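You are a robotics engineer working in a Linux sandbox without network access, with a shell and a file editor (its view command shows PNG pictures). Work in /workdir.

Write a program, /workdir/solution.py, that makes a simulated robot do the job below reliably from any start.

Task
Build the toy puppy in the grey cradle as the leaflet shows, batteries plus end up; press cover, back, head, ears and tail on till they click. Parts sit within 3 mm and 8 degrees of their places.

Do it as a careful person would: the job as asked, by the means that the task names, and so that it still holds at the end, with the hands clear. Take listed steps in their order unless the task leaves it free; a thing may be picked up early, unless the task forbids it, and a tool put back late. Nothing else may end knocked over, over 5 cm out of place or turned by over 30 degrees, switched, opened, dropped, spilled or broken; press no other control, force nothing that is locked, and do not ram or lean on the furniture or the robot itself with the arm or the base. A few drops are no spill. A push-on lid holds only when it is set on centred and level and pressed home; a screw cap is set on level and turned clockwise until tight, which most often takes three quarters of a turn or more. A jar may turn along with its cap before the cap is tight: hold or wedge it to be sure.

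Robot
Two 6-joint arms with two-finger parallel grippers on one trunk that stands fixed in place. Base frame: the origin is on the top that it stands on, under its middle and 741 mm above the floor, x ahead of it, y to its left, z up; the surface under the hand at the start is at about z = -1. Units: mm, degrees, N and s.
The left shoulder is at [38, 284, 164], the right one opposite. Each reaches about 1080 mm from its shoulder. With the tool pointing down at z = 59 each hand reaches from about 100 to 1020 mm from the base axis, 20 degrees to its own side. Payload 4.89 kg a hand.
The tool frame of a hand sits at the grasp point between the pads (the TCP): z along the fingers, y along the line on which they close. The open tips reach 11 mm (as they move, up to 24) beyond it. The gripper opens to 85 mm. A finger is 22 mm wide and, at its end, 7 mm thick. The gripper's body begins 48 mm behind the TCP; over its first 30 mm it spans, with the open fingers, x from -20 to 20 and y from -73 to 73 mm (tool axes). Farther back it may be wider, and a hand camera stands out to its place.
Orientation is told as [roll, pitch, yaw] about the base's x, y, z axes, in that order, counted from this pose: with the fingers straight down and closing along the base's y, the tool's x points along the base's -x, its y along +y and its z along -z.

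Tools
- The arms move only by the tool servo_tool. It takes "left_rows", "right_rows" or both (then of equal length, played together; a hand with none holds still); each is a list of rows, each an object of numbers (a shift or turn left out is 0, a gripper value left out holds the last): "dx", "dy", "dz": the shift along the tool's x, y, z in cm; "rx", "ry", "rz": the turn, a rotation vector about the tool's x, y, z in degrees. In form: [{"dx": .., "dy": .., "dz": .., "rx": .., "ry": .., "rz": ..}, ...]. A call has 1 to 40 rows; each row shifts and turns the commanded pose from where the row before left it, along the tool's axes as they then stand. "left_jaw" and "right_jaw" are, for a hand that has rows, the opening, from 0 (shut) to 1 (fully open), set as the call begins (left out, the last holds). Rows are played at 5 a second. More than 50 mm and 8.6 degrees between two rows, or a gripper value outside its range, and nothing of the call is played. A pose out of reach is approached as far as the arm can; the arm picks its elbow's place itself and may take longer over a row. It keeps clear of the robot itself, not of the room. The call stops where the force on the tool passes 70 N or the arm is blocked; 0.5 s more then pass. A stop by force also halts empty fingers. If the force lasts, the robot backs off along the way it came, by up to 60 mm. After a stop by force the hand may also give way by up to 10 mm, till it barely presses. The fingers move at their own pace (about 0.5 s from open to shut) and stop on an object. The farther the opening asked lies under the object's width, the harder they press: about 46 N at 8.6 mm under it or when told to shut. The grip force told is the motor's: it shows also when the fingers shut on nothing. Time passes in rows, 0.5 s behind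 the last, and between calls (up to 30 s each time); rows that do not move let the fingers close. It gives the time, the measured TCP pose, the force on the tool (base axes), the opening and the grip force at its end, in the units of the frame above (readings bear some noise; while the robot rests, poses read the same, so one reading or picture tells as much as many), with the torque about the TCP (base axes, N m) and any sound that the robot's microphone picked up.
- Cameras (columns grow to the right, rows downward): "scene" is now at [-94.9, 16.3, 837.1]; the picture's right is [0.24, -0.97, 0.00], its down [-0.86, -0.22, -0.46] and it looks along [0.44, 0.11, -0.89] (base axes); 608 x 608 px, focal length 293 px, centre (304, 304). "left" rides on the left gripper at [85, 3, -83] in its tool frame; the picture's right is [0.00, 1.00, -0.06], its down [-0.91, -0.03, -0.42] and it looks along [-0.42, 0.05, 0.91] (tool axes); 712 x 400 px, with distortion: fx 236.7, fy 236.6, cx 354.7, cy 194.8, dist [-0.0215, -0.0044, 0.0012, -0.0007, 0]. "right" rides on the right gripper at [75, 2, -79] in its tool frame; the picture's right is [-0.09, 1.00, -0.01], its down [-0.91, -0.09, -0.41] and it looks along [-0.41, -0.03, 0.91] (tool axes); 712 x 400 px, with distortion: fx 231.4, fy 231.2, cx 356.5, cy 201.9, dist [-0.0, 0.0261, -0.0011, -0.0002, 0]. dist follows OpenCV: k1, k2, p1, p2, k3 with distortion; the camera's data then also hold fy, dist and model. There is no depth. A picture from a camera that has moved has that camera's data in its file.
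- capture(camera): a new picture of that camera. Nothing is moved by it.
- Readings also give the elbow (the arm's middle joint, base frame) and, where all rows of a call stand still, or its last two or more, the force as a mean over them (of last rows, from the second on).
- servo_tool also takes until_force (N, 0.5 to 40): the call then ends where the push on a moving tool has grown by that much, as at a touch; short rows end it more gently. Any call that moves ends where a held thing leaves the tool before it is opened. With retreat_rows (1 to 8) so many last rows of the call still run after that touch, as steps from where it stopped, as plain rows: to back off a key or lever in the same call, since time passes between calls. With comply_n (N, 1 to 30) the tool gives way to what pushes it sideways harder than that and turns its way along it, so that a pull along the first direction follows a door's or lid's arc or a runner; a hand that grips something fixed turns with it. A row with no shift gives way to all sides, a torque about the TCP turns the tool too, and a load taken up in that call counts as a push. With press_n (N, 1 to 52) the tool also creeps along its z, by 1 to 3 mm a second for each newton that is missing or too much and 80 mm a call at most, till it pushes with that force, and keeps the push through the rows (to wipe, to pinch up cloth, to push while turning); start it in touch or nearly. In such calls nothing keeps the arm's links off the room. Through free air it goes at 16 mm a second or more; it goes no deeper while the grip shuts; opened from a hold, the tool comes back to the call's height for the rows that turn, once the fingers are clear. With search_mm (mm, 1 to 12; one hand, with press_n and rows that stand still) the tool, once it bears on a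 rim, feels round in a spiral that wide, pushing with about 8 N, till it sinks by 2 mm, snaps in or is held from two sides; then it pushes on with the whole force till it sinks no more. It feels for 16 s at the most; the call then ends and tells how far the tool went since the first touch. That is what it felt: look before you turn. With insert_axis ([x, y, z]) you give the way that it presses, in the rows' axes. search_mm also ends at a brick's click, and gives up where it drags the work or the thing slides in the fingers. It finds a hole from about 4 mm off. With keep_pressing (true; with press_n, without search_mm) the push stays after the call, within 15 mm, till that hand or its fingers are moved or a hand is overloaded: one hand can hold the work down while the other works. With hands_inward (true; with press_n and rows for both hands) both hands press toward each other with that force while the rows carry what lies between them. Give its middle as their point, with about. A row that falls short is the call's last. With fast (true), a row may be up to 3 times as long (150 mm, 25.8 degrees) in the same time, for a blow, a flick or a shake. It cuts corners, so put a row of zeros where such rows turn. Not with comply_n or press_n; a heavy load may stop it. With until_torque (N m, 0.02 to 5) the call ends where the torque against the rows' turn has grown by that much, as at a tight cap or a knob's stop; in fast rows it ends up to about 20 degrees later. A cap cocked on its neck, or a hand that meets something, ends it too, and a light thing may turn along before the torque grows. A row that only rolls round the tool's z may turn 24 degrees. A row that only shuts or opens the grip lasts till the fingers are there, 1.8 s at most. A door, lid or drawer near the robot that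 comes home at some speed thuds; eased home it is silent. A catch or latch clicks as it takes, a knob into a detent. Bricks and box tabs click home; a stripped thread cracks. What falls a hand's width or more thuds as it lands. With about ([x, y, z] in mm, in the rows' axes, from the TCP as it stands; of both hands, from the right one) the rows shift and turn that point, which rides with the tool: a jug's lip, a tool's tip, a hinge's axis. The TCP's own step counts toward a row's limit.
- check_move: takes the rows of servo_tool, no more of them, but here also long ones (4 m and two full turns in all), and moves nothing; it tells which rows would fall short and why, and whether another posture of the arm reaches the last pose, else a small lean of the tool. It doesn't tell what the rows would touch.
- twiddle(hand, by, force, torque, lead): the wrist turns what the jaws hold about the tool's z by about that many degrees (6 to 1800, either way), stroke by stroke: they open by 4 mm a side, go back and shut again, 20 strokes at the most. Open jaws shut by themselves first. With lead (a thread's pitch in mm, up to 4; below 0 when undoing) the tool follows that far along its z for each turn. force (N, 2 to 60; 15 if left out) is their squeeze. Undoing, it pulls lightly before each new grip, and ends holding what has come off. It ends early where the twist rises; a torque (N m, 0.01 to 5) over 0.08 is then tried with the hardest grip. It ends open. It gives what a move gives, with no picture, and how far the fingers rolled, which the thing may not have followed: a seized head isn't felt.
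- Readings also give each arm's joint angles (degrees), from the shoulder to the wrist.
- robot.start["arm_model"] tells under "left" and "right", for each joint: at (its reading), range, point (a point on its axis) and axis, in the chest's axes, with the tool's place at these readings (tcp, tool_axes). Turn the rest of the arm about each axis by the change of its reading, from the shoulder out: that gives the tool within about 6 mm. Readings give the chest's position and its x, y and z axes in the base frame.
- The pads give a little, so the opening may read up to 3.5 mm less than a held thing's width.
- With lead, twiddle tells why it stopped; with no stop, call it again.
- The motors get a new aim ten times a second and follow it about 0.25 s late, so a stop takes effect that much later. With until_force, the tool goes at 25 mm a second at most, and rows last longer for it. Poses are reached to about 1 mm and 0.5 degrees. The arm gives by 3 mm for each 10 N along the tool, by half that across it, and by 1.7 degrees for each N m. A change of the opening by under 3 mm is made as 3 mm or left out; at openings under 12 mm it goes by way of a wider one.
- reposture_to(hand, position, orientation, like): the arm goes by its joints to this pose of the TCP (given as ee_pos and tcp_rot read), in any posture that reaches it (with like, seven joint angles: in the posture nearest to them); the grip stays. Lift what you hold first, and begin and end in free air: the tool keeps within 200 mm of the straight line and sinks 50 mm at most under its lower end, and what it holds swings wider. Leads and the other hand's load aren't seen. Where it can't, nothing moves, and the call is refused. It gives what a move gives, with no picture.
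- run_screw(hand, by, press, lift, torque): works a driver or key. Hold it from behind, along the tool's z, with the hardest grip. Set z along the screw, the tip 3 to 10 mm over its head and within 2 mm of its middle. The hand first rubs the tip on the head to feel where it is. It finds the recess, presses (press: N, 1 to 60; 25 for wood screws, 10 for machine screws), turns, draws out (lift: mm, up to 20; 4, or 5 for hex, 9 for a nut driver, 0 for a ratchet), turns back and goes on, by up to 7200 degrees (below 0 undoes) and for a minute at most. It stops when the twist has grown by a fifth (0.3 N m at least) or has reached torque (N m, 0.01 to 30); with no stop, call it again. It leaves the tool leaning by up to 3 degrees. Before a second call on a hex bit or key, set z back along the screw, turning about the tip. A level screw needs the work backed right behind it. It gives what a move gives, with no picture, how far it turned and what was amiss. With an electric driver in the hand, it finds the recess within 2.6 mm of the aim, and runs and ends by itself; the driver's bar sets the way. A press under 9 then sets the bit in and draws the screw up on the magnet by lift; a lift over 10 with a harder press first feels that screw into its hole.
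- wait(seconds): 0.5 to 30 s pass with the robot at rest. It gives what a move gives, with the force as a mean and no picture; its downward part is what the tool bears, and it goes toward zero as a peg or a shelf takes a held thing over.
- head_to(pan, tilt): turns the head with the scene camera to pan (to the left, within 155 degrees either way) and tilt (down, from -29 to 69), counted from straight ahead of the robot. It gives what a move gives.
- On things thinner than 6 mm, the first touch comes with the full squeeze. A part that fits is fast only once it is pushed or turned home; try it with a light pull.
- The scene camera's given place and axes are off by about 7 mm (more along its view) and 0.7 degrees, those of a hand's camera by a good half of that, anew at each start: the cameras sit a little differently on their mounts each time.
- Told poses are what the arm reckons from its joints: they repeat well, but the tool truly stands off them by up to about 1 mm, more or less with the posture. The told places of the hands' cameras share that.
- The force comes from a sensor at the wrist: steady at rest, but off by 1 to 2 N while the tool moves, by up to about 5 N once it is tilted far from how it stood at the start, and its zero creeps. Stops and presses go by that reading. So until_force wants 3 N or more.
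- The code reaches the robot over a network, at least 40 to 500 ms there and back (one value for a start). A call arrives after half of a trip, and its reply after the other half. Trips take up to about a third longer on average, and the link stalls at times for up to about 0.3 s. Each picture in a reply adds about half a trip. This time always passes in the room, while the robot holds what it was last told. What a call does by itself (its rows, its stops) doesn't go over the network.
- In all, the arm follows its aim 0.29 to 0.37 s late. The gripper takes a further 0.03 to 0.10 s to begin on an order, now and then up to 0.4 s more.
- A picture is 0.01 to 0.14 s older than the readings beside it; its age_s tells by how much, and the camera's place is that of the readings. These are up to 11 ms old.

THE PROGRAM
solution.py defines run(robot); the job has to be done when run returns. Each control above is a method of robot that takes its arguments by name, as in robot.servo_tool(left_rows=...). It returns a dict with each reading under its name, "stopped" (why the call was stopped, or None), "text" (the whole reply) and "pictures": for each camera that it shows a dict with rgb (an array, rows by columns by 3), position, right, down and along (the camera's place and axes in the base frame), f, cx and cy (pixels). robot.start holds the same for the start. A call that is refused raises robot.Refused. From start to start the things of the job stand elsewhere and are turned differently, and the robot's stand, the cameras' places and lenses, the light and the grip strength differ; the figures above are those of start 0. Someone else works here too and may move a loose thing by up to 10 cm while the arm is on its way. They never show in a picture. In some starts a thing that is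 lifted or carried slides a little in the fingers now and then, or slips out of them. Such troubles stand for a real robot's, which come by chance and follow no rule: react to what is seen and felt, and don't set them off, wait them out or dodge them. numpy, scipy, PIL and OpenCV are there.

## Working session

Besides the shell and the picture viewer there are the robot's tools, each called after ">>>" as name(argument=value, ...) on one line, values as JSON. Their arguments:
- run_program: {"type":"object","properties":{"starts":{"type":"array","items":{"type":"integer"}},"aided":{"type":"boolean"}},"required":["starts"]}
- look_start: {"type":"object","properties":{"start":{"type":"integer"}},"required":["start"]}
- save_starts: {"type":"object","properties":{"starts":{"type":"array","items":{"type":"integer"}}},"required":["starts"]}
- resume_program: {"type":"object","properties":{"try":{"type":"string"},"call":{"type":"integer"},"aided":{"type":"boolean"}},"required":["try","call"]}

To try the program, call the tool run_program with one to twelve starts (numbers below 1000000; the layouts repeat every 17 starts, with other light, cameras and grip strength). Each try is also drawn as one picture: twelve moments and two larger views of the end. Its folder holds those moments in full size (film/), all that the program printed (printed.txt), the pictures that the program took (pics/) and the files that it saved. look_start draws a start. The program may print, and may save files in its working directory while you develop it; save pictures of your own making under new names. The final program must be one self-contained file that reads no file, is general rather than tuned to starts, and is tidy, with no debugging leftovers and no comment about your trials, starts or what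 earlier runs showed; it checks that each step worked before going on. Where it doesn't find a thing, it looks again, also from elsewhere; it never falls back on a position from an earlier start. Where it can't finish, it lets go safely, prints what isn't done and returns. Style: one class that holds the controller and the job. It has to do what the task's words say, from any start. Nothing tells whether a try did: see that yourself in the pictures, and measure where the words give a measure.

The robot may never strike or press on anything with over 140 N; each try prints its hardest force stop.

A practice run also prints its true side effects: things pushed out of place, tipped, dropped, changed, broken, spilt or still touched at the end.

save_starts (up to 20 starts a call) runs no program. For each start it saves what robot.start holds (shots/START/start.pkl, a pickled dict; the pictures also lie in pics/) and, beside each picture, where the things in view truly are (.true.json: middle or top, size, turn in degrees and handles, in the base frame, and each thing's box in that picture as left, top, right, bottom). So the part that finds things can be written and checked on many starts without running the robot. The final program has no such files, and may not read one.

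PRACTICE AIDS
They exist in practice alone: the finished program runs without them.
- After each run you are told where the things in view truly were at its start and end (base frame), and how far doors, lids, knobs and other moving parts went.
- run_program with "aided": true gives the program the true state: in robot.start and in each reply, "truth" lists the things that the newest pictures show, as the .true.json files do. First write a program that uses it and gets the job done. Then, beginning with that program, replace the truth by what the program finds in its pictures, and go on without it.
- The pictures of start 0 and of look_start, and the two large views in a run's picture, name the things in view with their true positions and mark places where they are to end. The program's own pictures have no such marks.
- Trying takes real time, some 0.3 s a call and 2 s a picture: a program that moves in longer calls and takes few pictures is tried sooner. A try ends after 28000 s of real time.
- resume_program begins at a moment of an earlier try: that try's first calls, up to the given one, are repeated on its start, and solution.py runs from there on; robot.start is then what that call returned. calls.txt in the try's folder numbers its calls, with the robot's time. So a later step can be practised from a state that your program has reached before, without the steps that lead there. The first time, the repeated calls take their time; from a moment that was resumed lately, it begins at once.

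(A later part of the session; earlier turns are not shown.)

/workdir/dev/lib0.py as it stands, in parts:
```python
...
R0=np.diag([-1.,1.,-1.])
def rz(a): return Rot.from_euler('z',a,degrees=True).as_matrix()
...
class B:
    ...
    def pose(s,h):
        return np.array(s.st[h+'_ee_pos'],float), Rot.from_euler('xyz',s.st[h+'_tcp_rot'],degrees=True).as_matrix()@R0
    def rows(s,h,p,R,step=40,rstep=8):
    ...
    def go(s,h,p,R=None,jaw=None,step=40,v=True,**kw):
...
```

View /workdir/v/a.png

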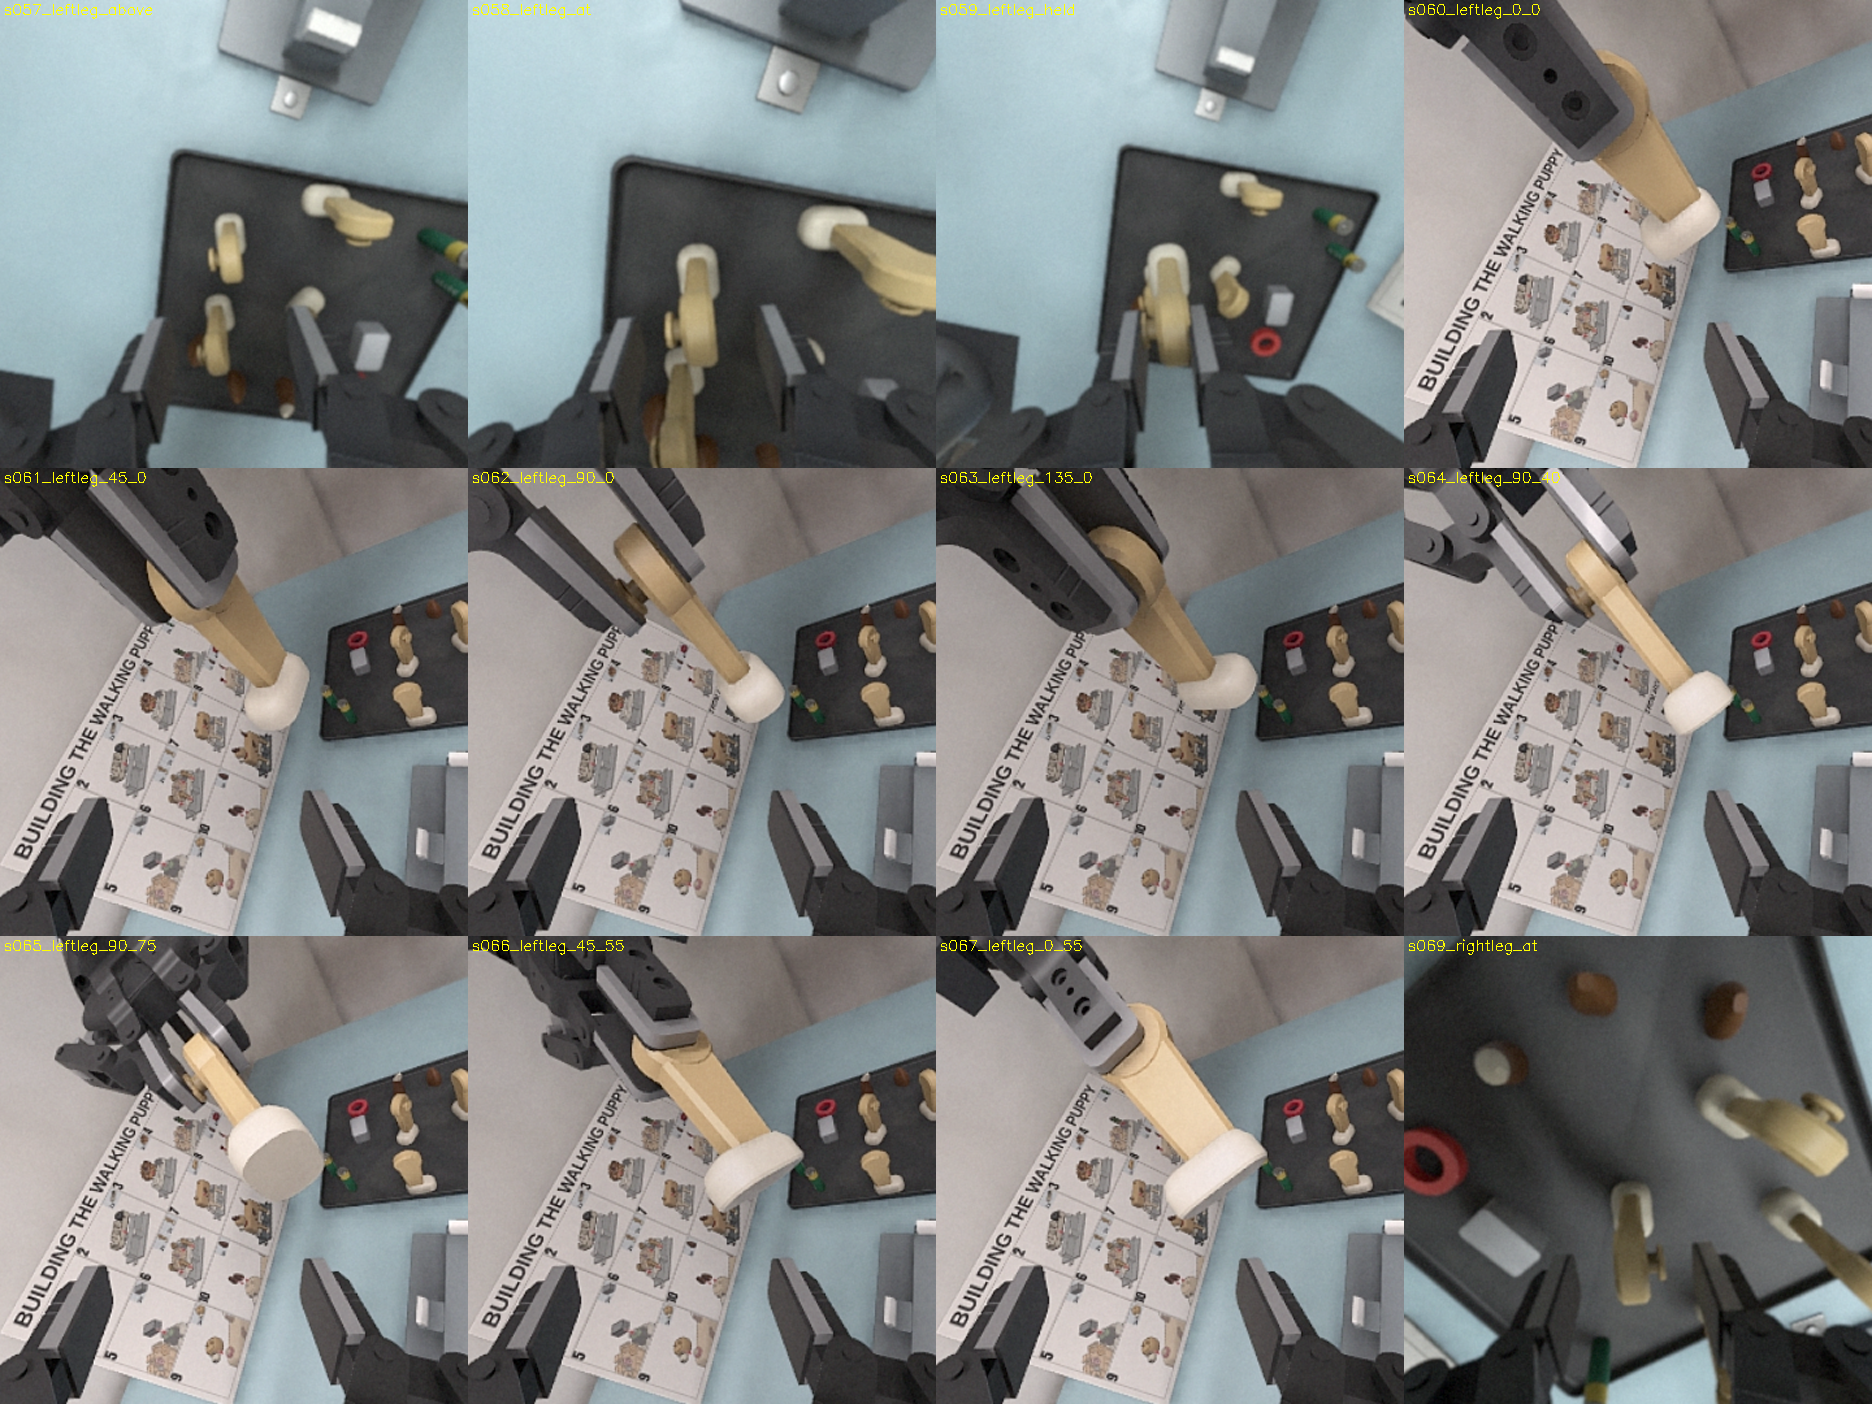

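View /workdir/v/b.png

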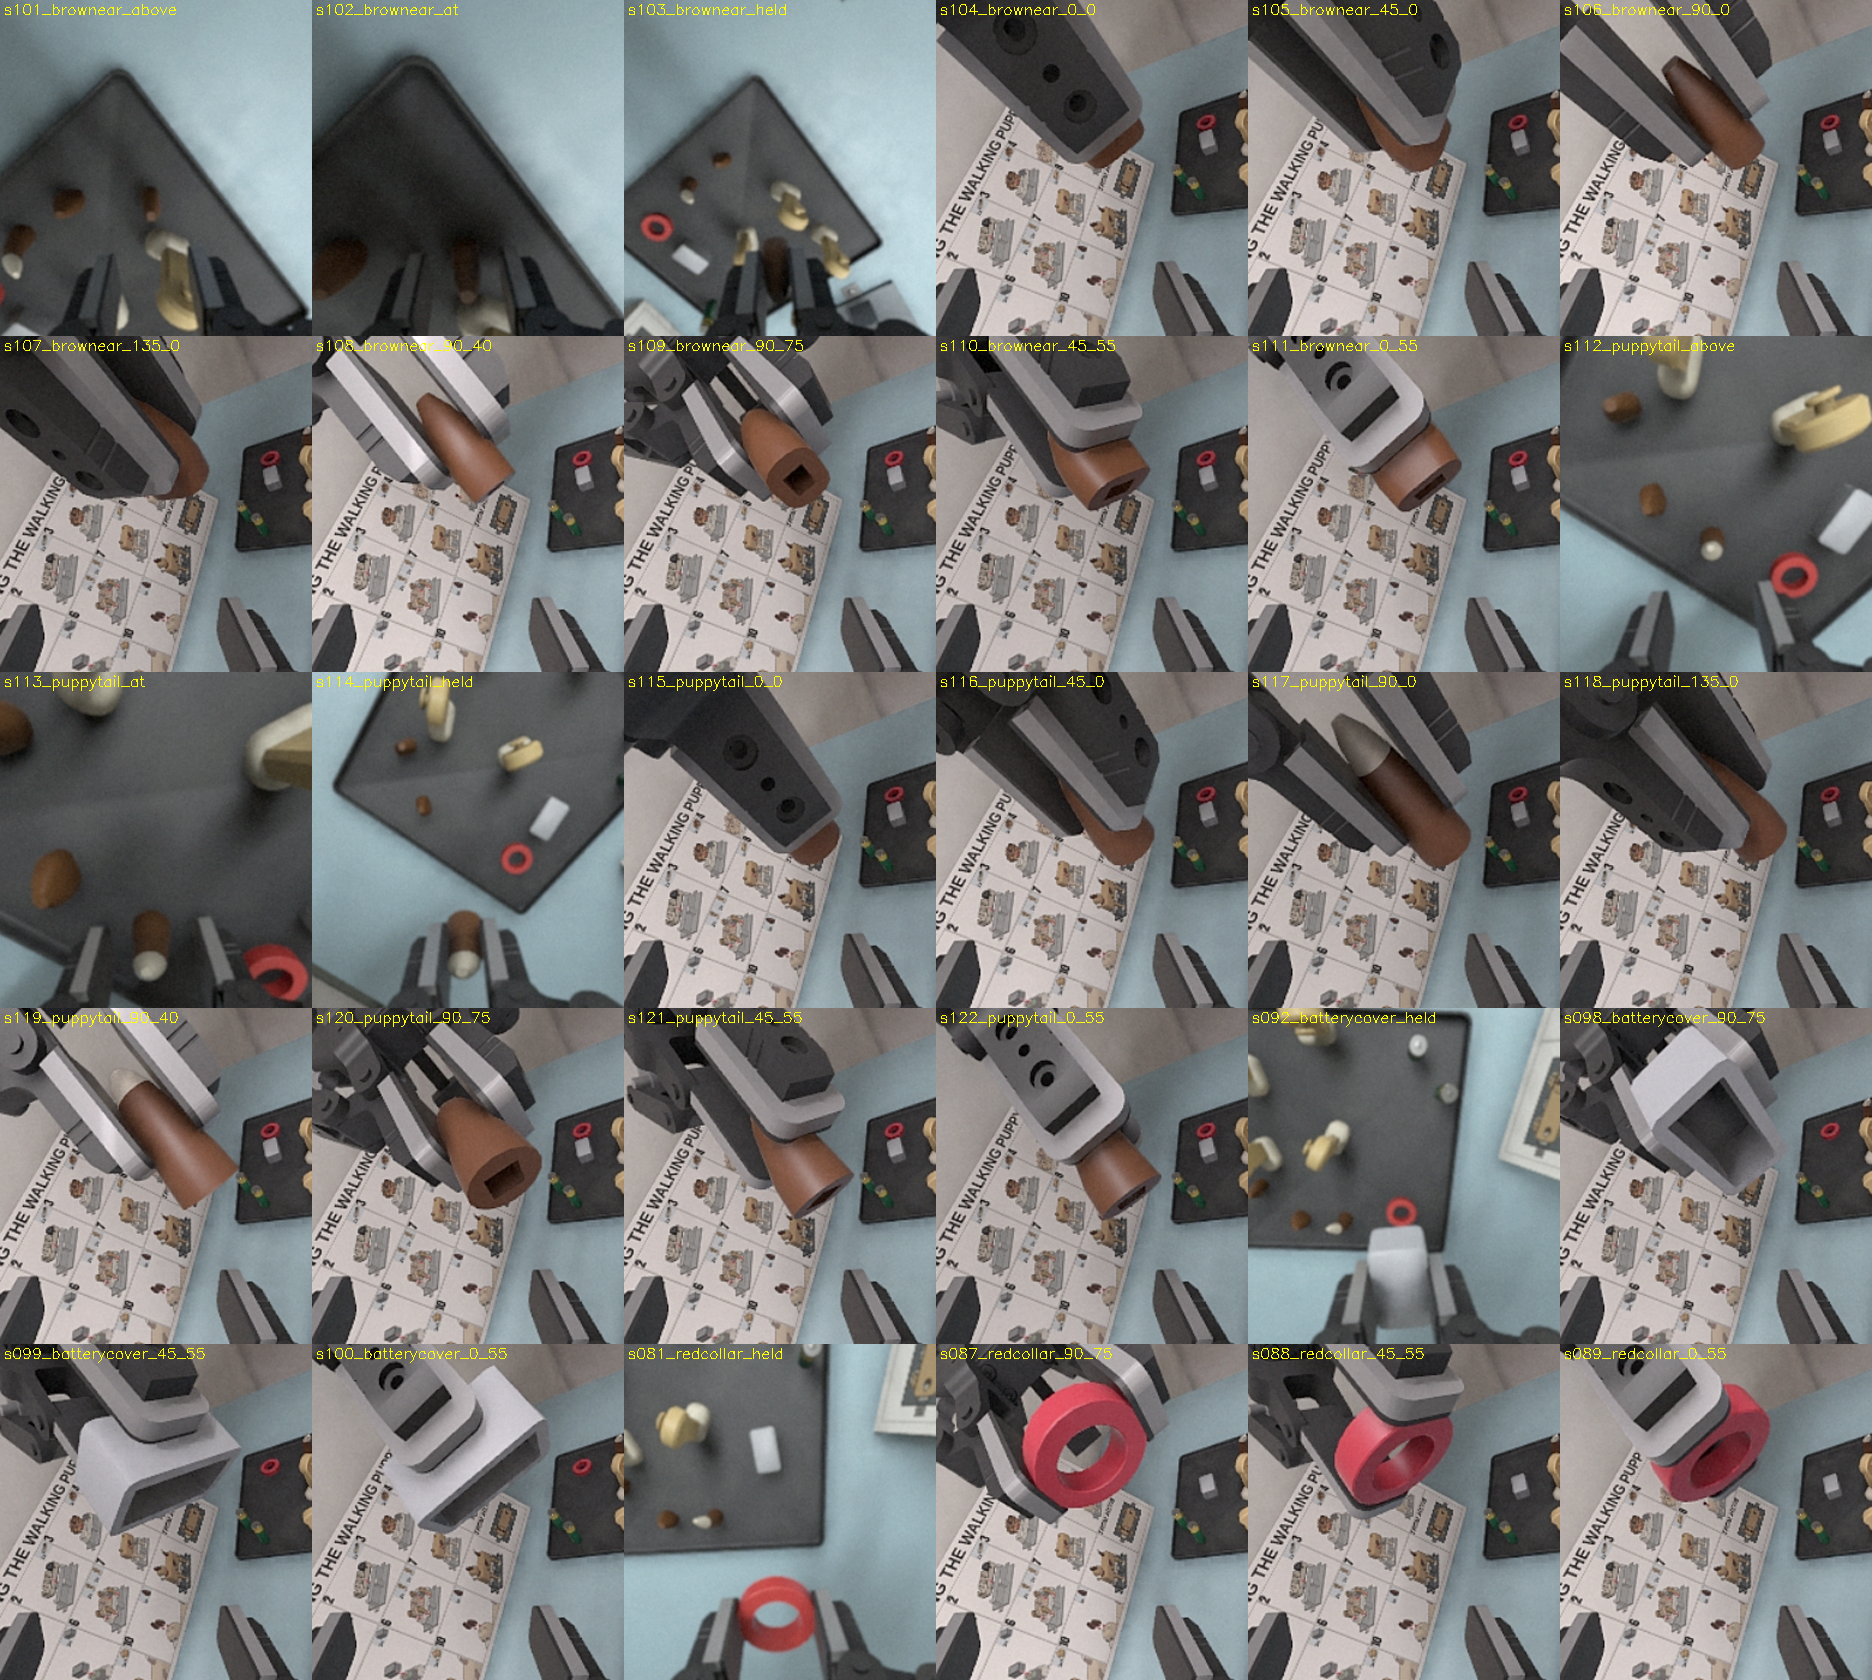

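>>> save_starts(starts=[17,18,19,20,21,24,27,34,35])

```text
shots/17: start.pkl, pics/000_scene.true.json, pics/000_right.true.json, pics/000_left.true.json
shots/18: start.pkl, pics/000_scene.true.json, pics/000_right.true.json, pics/000_left.true.json
shots/19: start.pkl, pics/000_scene.true.json, pics/000_right.true.json, pics/000_left.true.json
shots/20: start.pkl, pics/000_scene.true.json, pics/000_right.true.json, pics/000_left.true.json
shots/21: start.pkl, pics/000_scene.true.json, pics/000_right.true.json, pics/000_left.true.json
shots/24: start.pkl, pics/000_scene.true.json, pics/000_right.true.json, pics/000_left.true.json
shots/27: start.pkl, pics/000_scene.true.json, pics/000_right.true.json, pics/000_left.true.json
shots/34: start.pkl, pics/000_scene.true.json, pics/000_right.true.json, pics/000_left.true.json
shots/35: start.pkl, pics/000_scene.true.json, pics/000_right.true.json, pics/000_left.true.json
```

```bash
cd /workdir; python3 -c "
import pickle,cv2,numpy as np,json,os
ims=[]
for s in sorted(map(int,os.listdir('shots'))):
    d=pickle.load(open(f'shots/{s}/start.pkl','rb'))
    T={}
    for c in ['scene','left','right']:
        for t in json.load(open(f'shots/{s}/pics/000_{c}.true.json'))['things']:
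            T[(t['name'],tuple(t['centre']))]=t
    o=[]
    for h in ['left','right']:
        p=d['pictures'][h]; g=p['rgb'].astype(np.float32).mean(2)
        a=np.hypot(cv2.Sobel(g,-1,1,0),cv2.Sobel(g,-1,0,1)); gb=cv2.GaussianBlur(g,(0,0),2); b=np.hypot(cv2.Sobel(gb,-1,1,0),cv2.Sobel(gb,-1,0,1))
        o.append('%s sh %.2f noise %.1f mean %d f %d k %s'%(h[0],np.percentile(a,99.7)/np.percentile(b,99.7),np.median(abs(g-cv2.GaussianBlur(g,(0,0),2)))*1.48,g.mean(),p['f'],p['dist'][:2]))
        if s<16: ims.append(cv2.resize(p['rgb'][...,::-1],None,fx=.55,fy=.55,interpolation=cv2.INTER_AREA))
    near=[(t['name'].split()[-1],int(t['centre'][0]),int(t['centre'][1]),int(np.hypot(t['centre'][0]-60,abs(t['centre'][1])-420))) for t in T.values() if np.hypot(t['centre'][0]-60,abs(t['centre'][1])-420)<240]
    print(s,[t['size'][0] for t in T.values() if 'back' in t['name']],o,near if s<17 else '',[(t['centre'],t['yaw']) for t in T.values() if 'leaf' in t['name']])
cv2.imwrite('v/a.png',np.vstack([np.hstack(ims[i:i+4]) for i in range(0,24,4)]))
"
```

```text
0 [164.0] ['l sh 2.61 noise 2.5 mean 129 f 236 k [-0.0215 -0.0044]', 'r sh 1.91 noise 2.1 mean 122 f 231 k [-0.      0.0261]'] [('shell', 232, 371, 178), ('head', 289, 448, 230)] [([636.0, 19.0, 127.0], -92.0)]
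1 [184.0] ['l sh 2.63 noise 2.4 mean 121 f 212 k [-0.0683  0.0234]', 'r sh 2.12 noise 1.5 mean 119 f 189 k [-0.0453  0.0148]'] [('leg', 246, -320, 211), ('leg', 204, -250, 222)] []
2 [167.0] ['l sh 1.95 noise 1.1 mean 134 f 224 k [-0.0305  0.0266]', 'r sh 2.06 noise 1.5 mean 99 f 189 k [-0.0245  0.0126]'] [('shell', 217, 340, 176), ('ear', 250, -349, 202), ('ear', 286, -347, 237)] [([632.0, 5.0, 132.0], -79.0)]
3 [168.0] ['l sh 2.39 noise 2.4 mean 140 f 173 k [-0.0316  0.0037]', 'r sh 2.96 noise 2.0 mean 119 f 193 k [-0.012  -0.0012]'] [('shell', 278, 450, 220), ('ear', 203, -305, 183), ('ear', 249, -282, 234)] [([625.0, 32.0, 136.0], -100.0)]
4 [167.0] ['l sh 1.95 noise 1.2 mean 112 f 166 k [-0.0067  0.0074]', 'r sh 2.47 noise 1.6 mean 124 f 218 k [-0.0085 -0.0042]'] [('shell', 274, -425, 214), ('leg', 216, 293, 201)] [([625.0, 39.0, 119.0], -91.0)]
5 [176.0] ['l sh 3.01 noise 2.8 mean 133 f 197 k [-0.0455  0.0072]', 'r sh 2.28 noise 1.4 mean 100 f 197 k [-0.0488  0.0185]'] [('shell', 229, 354, 181)] [([620.0, 35.0, 118.0], -87.0)]
6 [173.0] ['l sh 2.29 noise 0.9 mean 122 f 267 k [-0.0081 -0.0104]', 'r sh 2.60 noise 1.0 mean 113 f 189 k [-0.0754  0.0172]'] [('shell', 233, -436, 173), ('leg', 149, 210, 228), ('leg', 219, 249, 233)] [([634.0, -121.0, 123.0], -90.0)]
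7 [181.0] ['l sh 1.96 noise 1.5 mean 127 f 215 k [-0.013   0.0206]', 'r sh 1.90 noise 1.5 mean 94 f 212 k [-0.0382  0.0005]'] [('shell', 115, -205, 221), ('gearbox', 218, -258, 226), ('leg', 262, 515, 223), ('leg', 235, 463, 180), ('ear', 255, 361, 203)] []
8 [174.0] ['l sh 2.58 noise 0.9 mean 118 f 192 k [-0.0251  0.    ]', 'r sh 2.41 noise 1.3 mean 136 f 249 k [-0.0567  0.0009]'] [('shell', 249, -395, 190), ('ear', 201, 254, 217)] [([614.0, -204.0, 124.0], -83.0)]
9 [158.0] ['l sh 2.25 noise 1.6 mean 100 f 258 k [-0.0175 -0.0077]', 'r sh 2.43 noise 1.3 mean 84 f 181 k [-0.0447  0.0099]'] [('shell', 262, 311, 229), ('ear', 214, -284, 205)] [([608.0, -94.0, 121.0], -85.0)]
10 [183.0] ['l sh 2.19 noise 2.5 mean 83 f 183 k [-0.0534  0.0105]', 'r sh 1.86 noise 1.9 mean 83 f 239 k [-0.069   0.0033]'] [('leg', 228, -358, 179), ('head', 243, 294, 222), ('ear', 209, -429, 149), ('ear', 254, -458, 197)] [([632.0, -135.0, 129.0], -90.0)]
11 [160.0] ['l sh 2.45 noise 1.3 mean 126 f 260 k [-0.0587  0.0004]', 'r sh 2.09 noise 2.8 mean 98 f 203 k [-0.0656  0.0202]'] [('shell', 233, 258, 237), ('leg', 249, -305, 221), ('ear', 231, -375, 176)] [([616.0, 85.0, 134.0], -83.0)]
12 [159.0] ['l sh 2.64 noise 1.2 mean 113 f 194 k [-0.0378  0.0128]', 'r sh 2.63 noise 2.2 mean 95 f 188 k [-0.047   0.0155]'] [('shell', 265, 405, 205), ('leg', 174, -242, 211), ('ear', 209, -320, 179)] []
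13 [175.0] ['l sh 2.30 noise 2.6 mean 138 f 177 k [-0.0176  0.0061]', 'r sh 2.69 noise 1.0 mean 105 f 222 k [-0.0363 -0.0001]'] [('shell', 224, 330, 187), ('leg', 194, -281, 193)] []
14 [174.0] ['l sh 2.91 noise 2.4 mean 108 f 178 k [-0.0605  0.0126]', 'r sh 2.73 noise 2.5 mean 88 f 261 k [-0.0741  0.0038]'] [('shell', 211, 245, 231), ('leg', 261, -352, 212), ('leg', 297, -410, 237), ('head', 284, 345, 236)] [([641.0, -137.0, 116.0], -89.0)]
15 [171.0] ['l sh 1.99 noise 1.0 mean 121 f 174 k [-0.0336  0.0022]', 'r sh 2.65 noise 1.2 mean 124 f 281 k [-0.0201 -0.0113]'] [('shell', 226, -414, 166), ('leg', 200, 298, 185)] [([582.0, -182.0, 119.0], -84.0)]
16 [181.0] ['l sh 1.86 noise 1.5 mean 99 f 195 k [-0.0148 -0.0008]', 'r sh 2.18 noise 1.0 mean 90 f 300 k [-0.0502 -0.0063]'] [('shell', 226, 416, 166)] []
17 [164.0] ['l sh 2.46 noise 2.0 mean 146 f 205 k [-0.0776  0.0205]', 'r sh 2.52 noise 2.7 mean 118 f 219 k [-0.0239  0.025 ]']  [([636.0, 19.0, 127.0], -92.0)]
18 [184.0] ['l sh 2.30 noise 2.2 mean 116 f 204 k [-0.0375  0.0028]', 'r sh 2.08 noise 0.8 mean 106 f 320 k [-0.0687 -0.0034]']  [([660.0, 32.0, 119.0], -101.0)]
19 [167.0] ['l sh 2.09 noise 2.1 mean 141 f 182 k [-0.0741  0.0104]', 'r sh 2.55 noise 1.1 mean 112 f 151 k [-0.0044  0.0001]']  [([632.0, 5.0, 132.0], -79.0)]
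20 [168.0] ['l sh 2.63 noise 2.0 mean 109 f 164 k [-0.0292  0.0087]', 'r sh 2.20 noise 1.9 mean 87 f 224 k [-0.0622  0.0277]']  [([625.0, 32.0, 136.0], -100.0)]
21 [167.0] ['l sh 1.78 noise 1.6 mean 129 f 185 k [-0.0127  0.0117]', 'r sh 2.76 noise 1.4 mean 142 f 201 k [-0.0025  0.015 ]']  [([625.0, 39.0, 119.0], -91.0)]
24 [181.0] ['l sh 2.41 noise 2.9 mean 106 f 274 k [-0.0439 -0.0041]', 'r sh 2.56 noise 1.5 mean 100 f 153 k [-0.0037  0.0045]']  [([625.0, 212.0, 125.0], -94.0)]
27 [183.0] ['l sh 2.45 noise 3.0 mean 106 f 160 k [-0.0273  0.0078]', 'r sh 2.05 noise 1.1 mean 87 f 188 k [-0.0083  0.0112]']  [([632.0, -135.0, 129.0], -90.0)]
34 [164.0] ['l sh 2.10 noise 1.7 mean 122 f 208 k [-0.028   0.0011]', 'r sh 2.27 noise 2.2 mean 107 f 184 k [-0.072   0.0134]']  [([636.0, 19.0, 127.0], -92.0)]
35 [184.0] ['l sh 2.46 noise 2.7 mean 118 f 178 k [0.0013 0.0084]', 'r sh 2.45 noise 1.2 mean 90 f 159 k [-0.0497  0.0086]']  []
```

View /workdir/v/a.png

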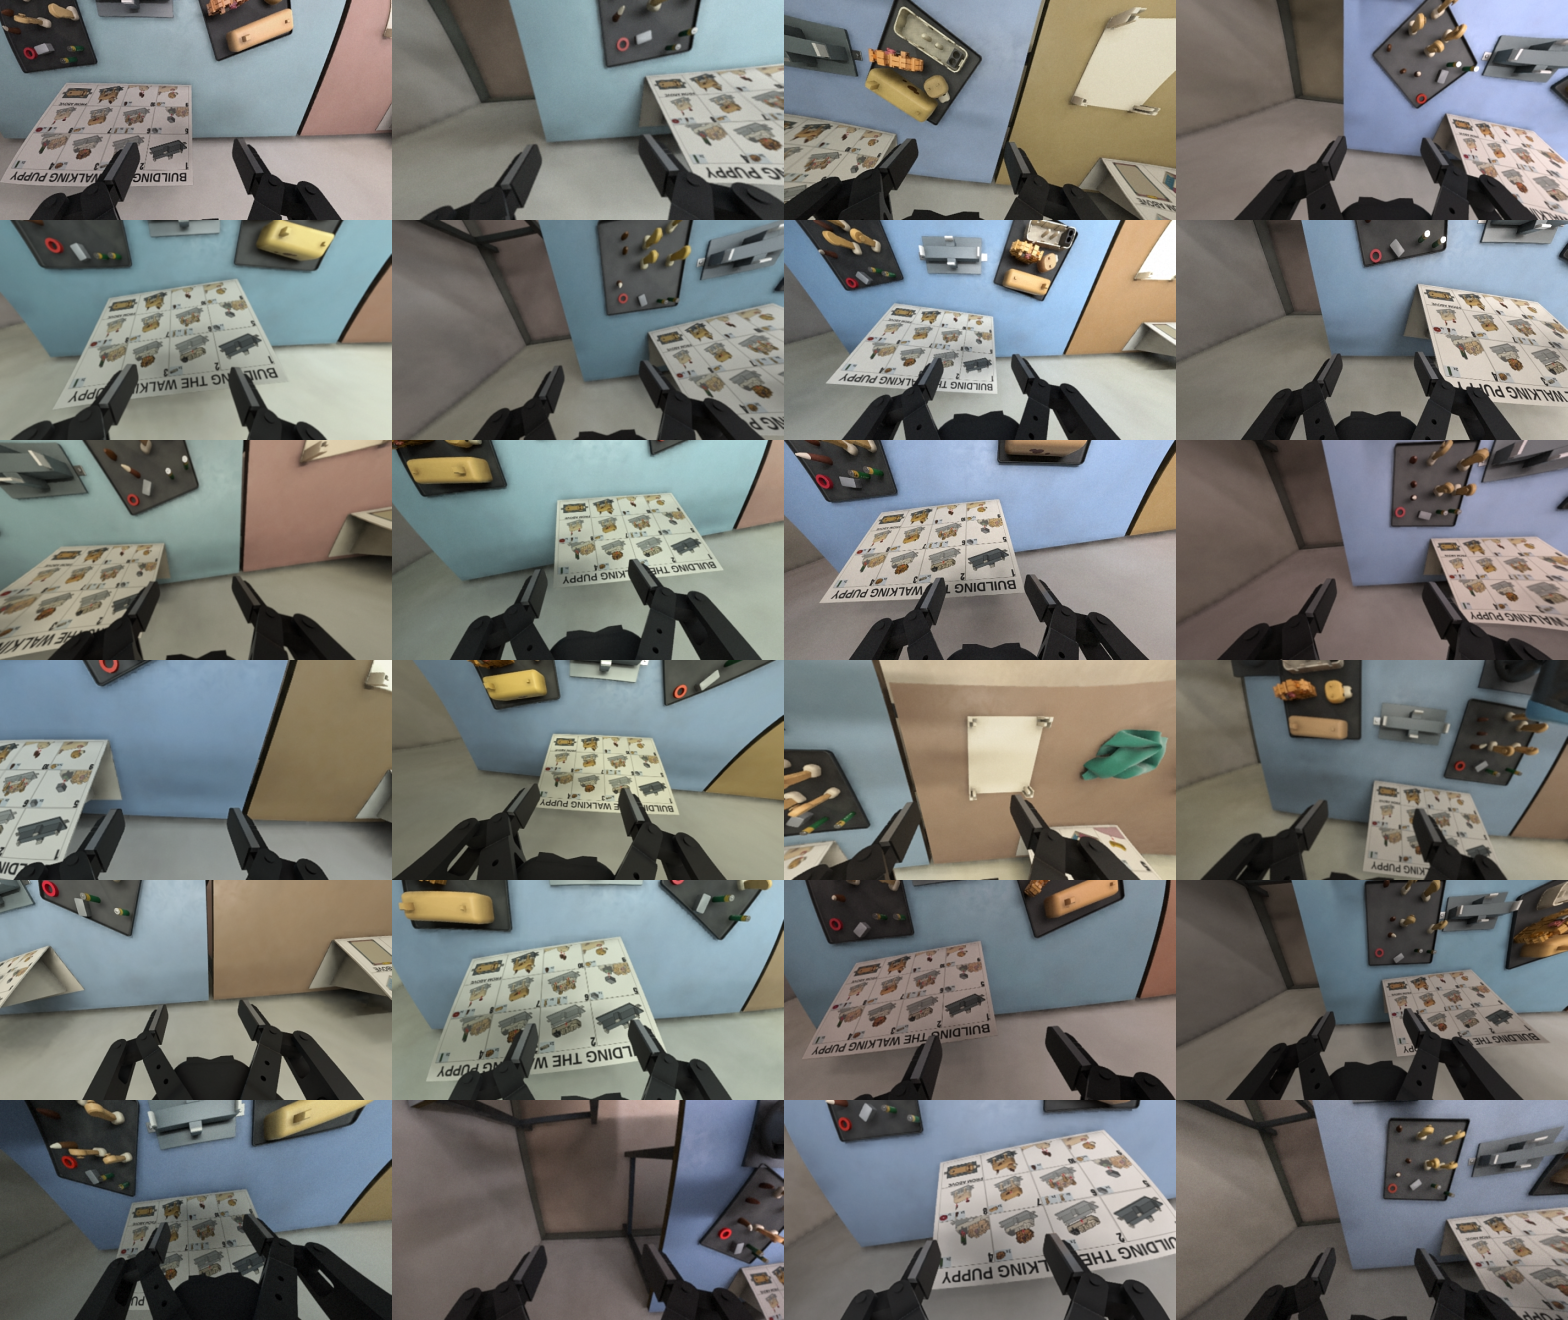

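```bash
cd /workdir; cat dev/lib0.py > solution.py; cat >> solution.py <<'EOF'
def run(robot):
    b=B(robot)
    b.go('left',[400,350,330],R0); b.go('right',[400,-350,330],R0)
    def chk(h,poses):
        p0,Ra=b.pose(h); rows=[]
        for p,R in poses:
            t=Ra.T@(np.array(p)-p0)/10; rv=Rot.from_matrix(Ra.T@R).as_rotvec(degrees=True)
            rows.append(dict(zip(('dx','dy','dz','rx','ry','rz'),map(float,[*t,*rv])))); p0,Ra=np.array(p,float),R
        return robot.check_move(**{h+'_rows':rows})
    r=chk('left',[([232,371,220],R0),([232,371,30],R0)]); print({k:v for k,v in r.items() if k!='truth'})
    r=chk('left',[([332,371,220],R0),([332,371,30],R0)]); print({k:v for k,v in r.items() if k!='truth'})
    r=chk('right',[([232,371,220],R0),([232,371,30],R0)]); print({k:v for k,v in r.items() if k!='truth'})
    for rad in (200,215,230,245,260):
        for yaw in (-90,0,90,170):
            r=chk('left',[([400,420,200],rz(yaw)@R0),([60+rad,420,200],rz(yaw)@R0),([60+rad,420,25],rz(yaw)@R0)])
            print(rad,yaw,r['text'][:300].replace('\n',' | '))
    for park in ([300,420,500],[250,300,600],[300,600,500],[150,800,450]):
        b.go('left',park,R0)
        print(b.st['left_elbow'])
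        for p in ([232,371],[209,429],[254,458],[262,515],[149,210],[115,205],[200,298],[150,0],[300,420]):
            for yaw in (0,90):
                r=chk('right',[([400,0,200],rz(yaw)@R0),([*p,200],rz(yaw)@R0),([*p,25],rz(yaw)@R0)])
                print(p,yaw,r['text'][:300].replace('\n',' | '))
    h='right'
    b.go(h,[400,-100,250],R0)
    def raw(rows,**kw):
        b.st=robot.servo_tool(right_rows=rows,**kw); print(rows[0],len(rows),b.st['right_ee_pos'],b.st['right_tcp_rot'],b.st['right_contact_force'],b.st['right_grip_width'],b.st['time'])
    for i in range(3): raw([{'dx':0}])
    for i in range(6): raw([{'dx':0.03}])
    for i in range(6): raw([{'dx':-0.03}])
    for i in range(4): raw([{'dx':1}]); raw([{'dx':-1}])
    for i in range(4): raw([{'dy':1},{'dx':0},{'dx':0},{'dx':0}]); raw([{'dy':-1},{'dx':0},{'dx':0},{'dx':0}])
    for i in range(3):
        r=robot.wait(seconds=1); print(r['right_ee_pos'],r['right_tcp_rot'],r['right_contact_force'])
    print({k:v for k,v in b.st.items() if k not in('truth','text')})
EOF
```

```text
(no output)
```

>>> run_program(starts=[0], aided=true)

```text
start 0: the program ran to its end; ended at 75 s after 136 calls; force stops 0; side effects: none; picture: runs/006_start0/film.png
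truly, at the start (base frame, mm): belly shell middle [232.0, 371.0, 23.0], turned -77.0 degrees; tested gearbox middle [334.0, 317.0, 41.0], turned 20.0 degrees; green battery middle [435.0, -95.0, 27.0], turned 139.0 degrees; green battery middle [464.0, -125.0, 27.0], turned -83.0 degrees; left leg middle [285.0, -132.0, 40.0], turned 111.0 degrees; left leg middle [295.0, -203.0, 40.0], turned 118.0 degrees; right leg middle [348.0, -90.0, 40.0], turned 12.0 degrees; right leg middle [363.0, -178.0, 40.0], turned -113.0 degrees; red collar middle [442.0, -252.0, 8.0], turned 98.0 degrees; battery cover middle [432.0, -200.0, 13.0], turned 13.0 degrees; back shell middle [394.0, 412.0, 44.0], turned 112.0 degrees; puppy head middle [289.0, 448.0, 28.0], turned -28.0 degrees; brown ear middle [286.0, -241.0, 18.0], turned -28.0 degrees; brown ear middle [331.0, -273.0, 18.0], turned -121.0 degrees; puppy tail middle [377.0, -268.0, 26.0], turned 137.0 degrees; puppy leaflet middle [636.0, 19.0, 127.0], turned -92.0 degrees
truly, at the end (base frame, mm): belly shell middle [232.0, 371.0, 23.0], turned -77.0 degrees; tested gearbox middle [334.0, 317.0, 41.0], turned 20.0 degrees; green battery middle [435.0, -95.0, 27.0], turned 139.0 degrees; green battery middle [464.0, -125.0, 27.0], turned -83.0 degrees; left leg middle [285.0, -132.0, 40.0], turned 111.0 degrees; left leg middle [295.0, -203.0, 40.0], turned 118.0 degrees; right leg middle [348.0, -90.0, 40.0], turned 12.0 degrees; right leg middle [363.0, -178.0, 40.0], turned -113.0 degrees; red collar middle [442.0, -252.0, 8.0], turned 98.0 degrees; battery cover middle [432.0, -200.0, 13.0], turned 13.0 degrees; back shell middle [394.0, 412.0, 44.0], turned 112.0 degrees; puppy head middle [289.0, 448.0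, 28.0], turned -28.0 degrees; brown ear middle [286.0, -241.0, 18.0], turned -28.0 degrees; brown ear middle [331.0, -273.0, 18.0], turned -121.0 degrees; puppy tail middle [377.0, -268.0, 26.0], turned 137.0 degrees; limb tray middle [365.0, -190.0, 6.0], turned -85.0 degrees
2] [0.1, 0.1, 0.0] [-0.1, -0.3, 0.0] 85.3 48.4
{'dx': -0.03} 1 [398.9, -100.5, 250.2] [0.1, 0.1, 0.0] [0.1, -0.1, 0.1] 85.3 49.4
{'dx': 1} 1 [389.1, -100.5, 249.7] [0.1, 0.0, 0.0] [0.4, -0.1, 0.7] 85.3 50.4
{'dx': -1} 1 [399.7, -100.3, 250.0] [0.1, 0.1, 0.0] [-0.5, 0.8, 0.1] 85.3 51.4
{'dx': 1} 1 [389.7, -100.4, 249.8] [0.1, 0.0, 0.0] [0.9, 0.1, -0.3] 85.3 52.3
{'dx': -1} 1 [399.6, -100.4, 250.0] [0.1, 0.1, 0.0] [-0.1, 0.4, -0.1] 85.3 53.3
{'dx': 1} 1 [389.7, -100.7, 249.9] [0.1, 0.0, 0.0] [0.8, 0.3, 0.0] 85.3 54.3
{'dx': -1} 1 [399.1, -100.6, 249.8] [0.1, 0.1, 0.0] [0.0, -0.1, 0.3] 85.3 55.3
{'dx': 1} 1 [389.1, -100.8, 250.1] [0.1, 0.0, 0.0] [0.6, -0.2, -0.1] 85.3 56.3
{'dx': -1} 1 [399.3, -100.6, 250.3] [0.1, 0.1, 0.0] [-0.4, -0.2, -0.1] 85.3 57.3
{'dy': 1} 4 [399.0, -90.2, 250.3] [0.1, 0.1, 0.0] [0.0, -0.5, -0.3] 85.3 58.9
{'dy': -1} 4 [399.2, -100.3, 250.1] [0.1, 0.1, 0.0] [0.2, 0.6, -0.5] 85.3 60.4
{'dy': 1} 4 [399.1, -91.0, 250.2] [0.1, 0.1, 0.0] [0.5, -0.2, 0.3] 85.3 62.0
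{'dy': -1} 4 [398.6, -100.2, 250.0] [0.1, 0.1, 0.0] [0.0, -0.2, -0.6] 85.3 63.7
{'dy': 1} 4 [398.7, -90.6, 250.1] [0.1, 0.1, 0.0] [0.6, -0.9, 0.0] 85.3 65.3
{'dy': -1} 4 [398.9, -100.0, 250.0] [0.1, 0.1, 0.0] [0.0, 0.1, 0.8] 85.3 66.9
{'dy': 1} 4 [398.9, -90.7, 249.9] [0.1, 0.1, 0.0] [0.3, -0.3, 0.0] 85.3 68.5
{'dy': -1} 4 [399.2, -100.4, 250.2] [0.1, 0.1, 0.0] [0.2, 0.2, 0.5] 85.3 70.1
[399.2, -100.4, 250.2] [0.1, 0.1, 0.0] [0.2, 0.4, 0.1]
[399.2, -100.4, 250.2] [0.1, 0.1, 0.0] [0.0, 0.3, 0.1]
[399.2, -100.4, 250.2] [0.1, 0.1, 0.0] [0.0, 0.4, -0.1]
{'stopped': None, 'time': 70.1, 'left_ee_pos': [150.1, 800.5, 450.7], 'left_tcp_rot': [-0.1, 0.0, 0.0], 'left_contact_force': [0.1, 0.1, 0.1], 'left_mean force': [0.12, 0.09, 0.13], 'left_wrist_torque': [0.0, 0.02, 0.01], 'left_grip_width': 85.3, 'left_grasp_force': 0.0, 'left_joint angles': [-96.7, -14.5, 0.0, 87.1, 72.5, 90.1, -96.7], 'left_elbow': [78.8, 314.9, 575.0], 'right_ee_pos': [399.2, -100.4, 250.2], 'right_tcp_rot': [0.1, 0.1, 0.0], 'right_contact_force': [0.2, 0.2, 0.5], 'right_mean force': [-0.09, -0.01, -0.02], 'right_wrist_torque': [0.01, 0.04, 0.0], 'right_grip_width': 85.3, 'right_grasp_force': 0.0, 'right_joint angles': [26.5, -4.6, 0.0, 108.7, 104.1, 89.9, 26.5], 'right_elbow': [27.1, -429.1, 588.1], "right joints allow a turn about the tool's z of": [140.0, -200.0], 'chest position': [0.1, 0.1, 164.0], 'chest axes': [[1.0, 0.0, 0.0], [0.0, 1.0, 0.0], [0.0, 0.0, 1.0]], 'head pan, tilt': [14.1, 62.8], 'pictures': {}}
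```

```bash
cd /workdir; head -105 runs/005_start0/printed.txt | cut -c1-420 | awk 'NR<6{print;next}{print substr($0,1,170)}'
```

```text
head: cannot open 'runs/005_start0/printed.txt' for reading: No such file or directory
```

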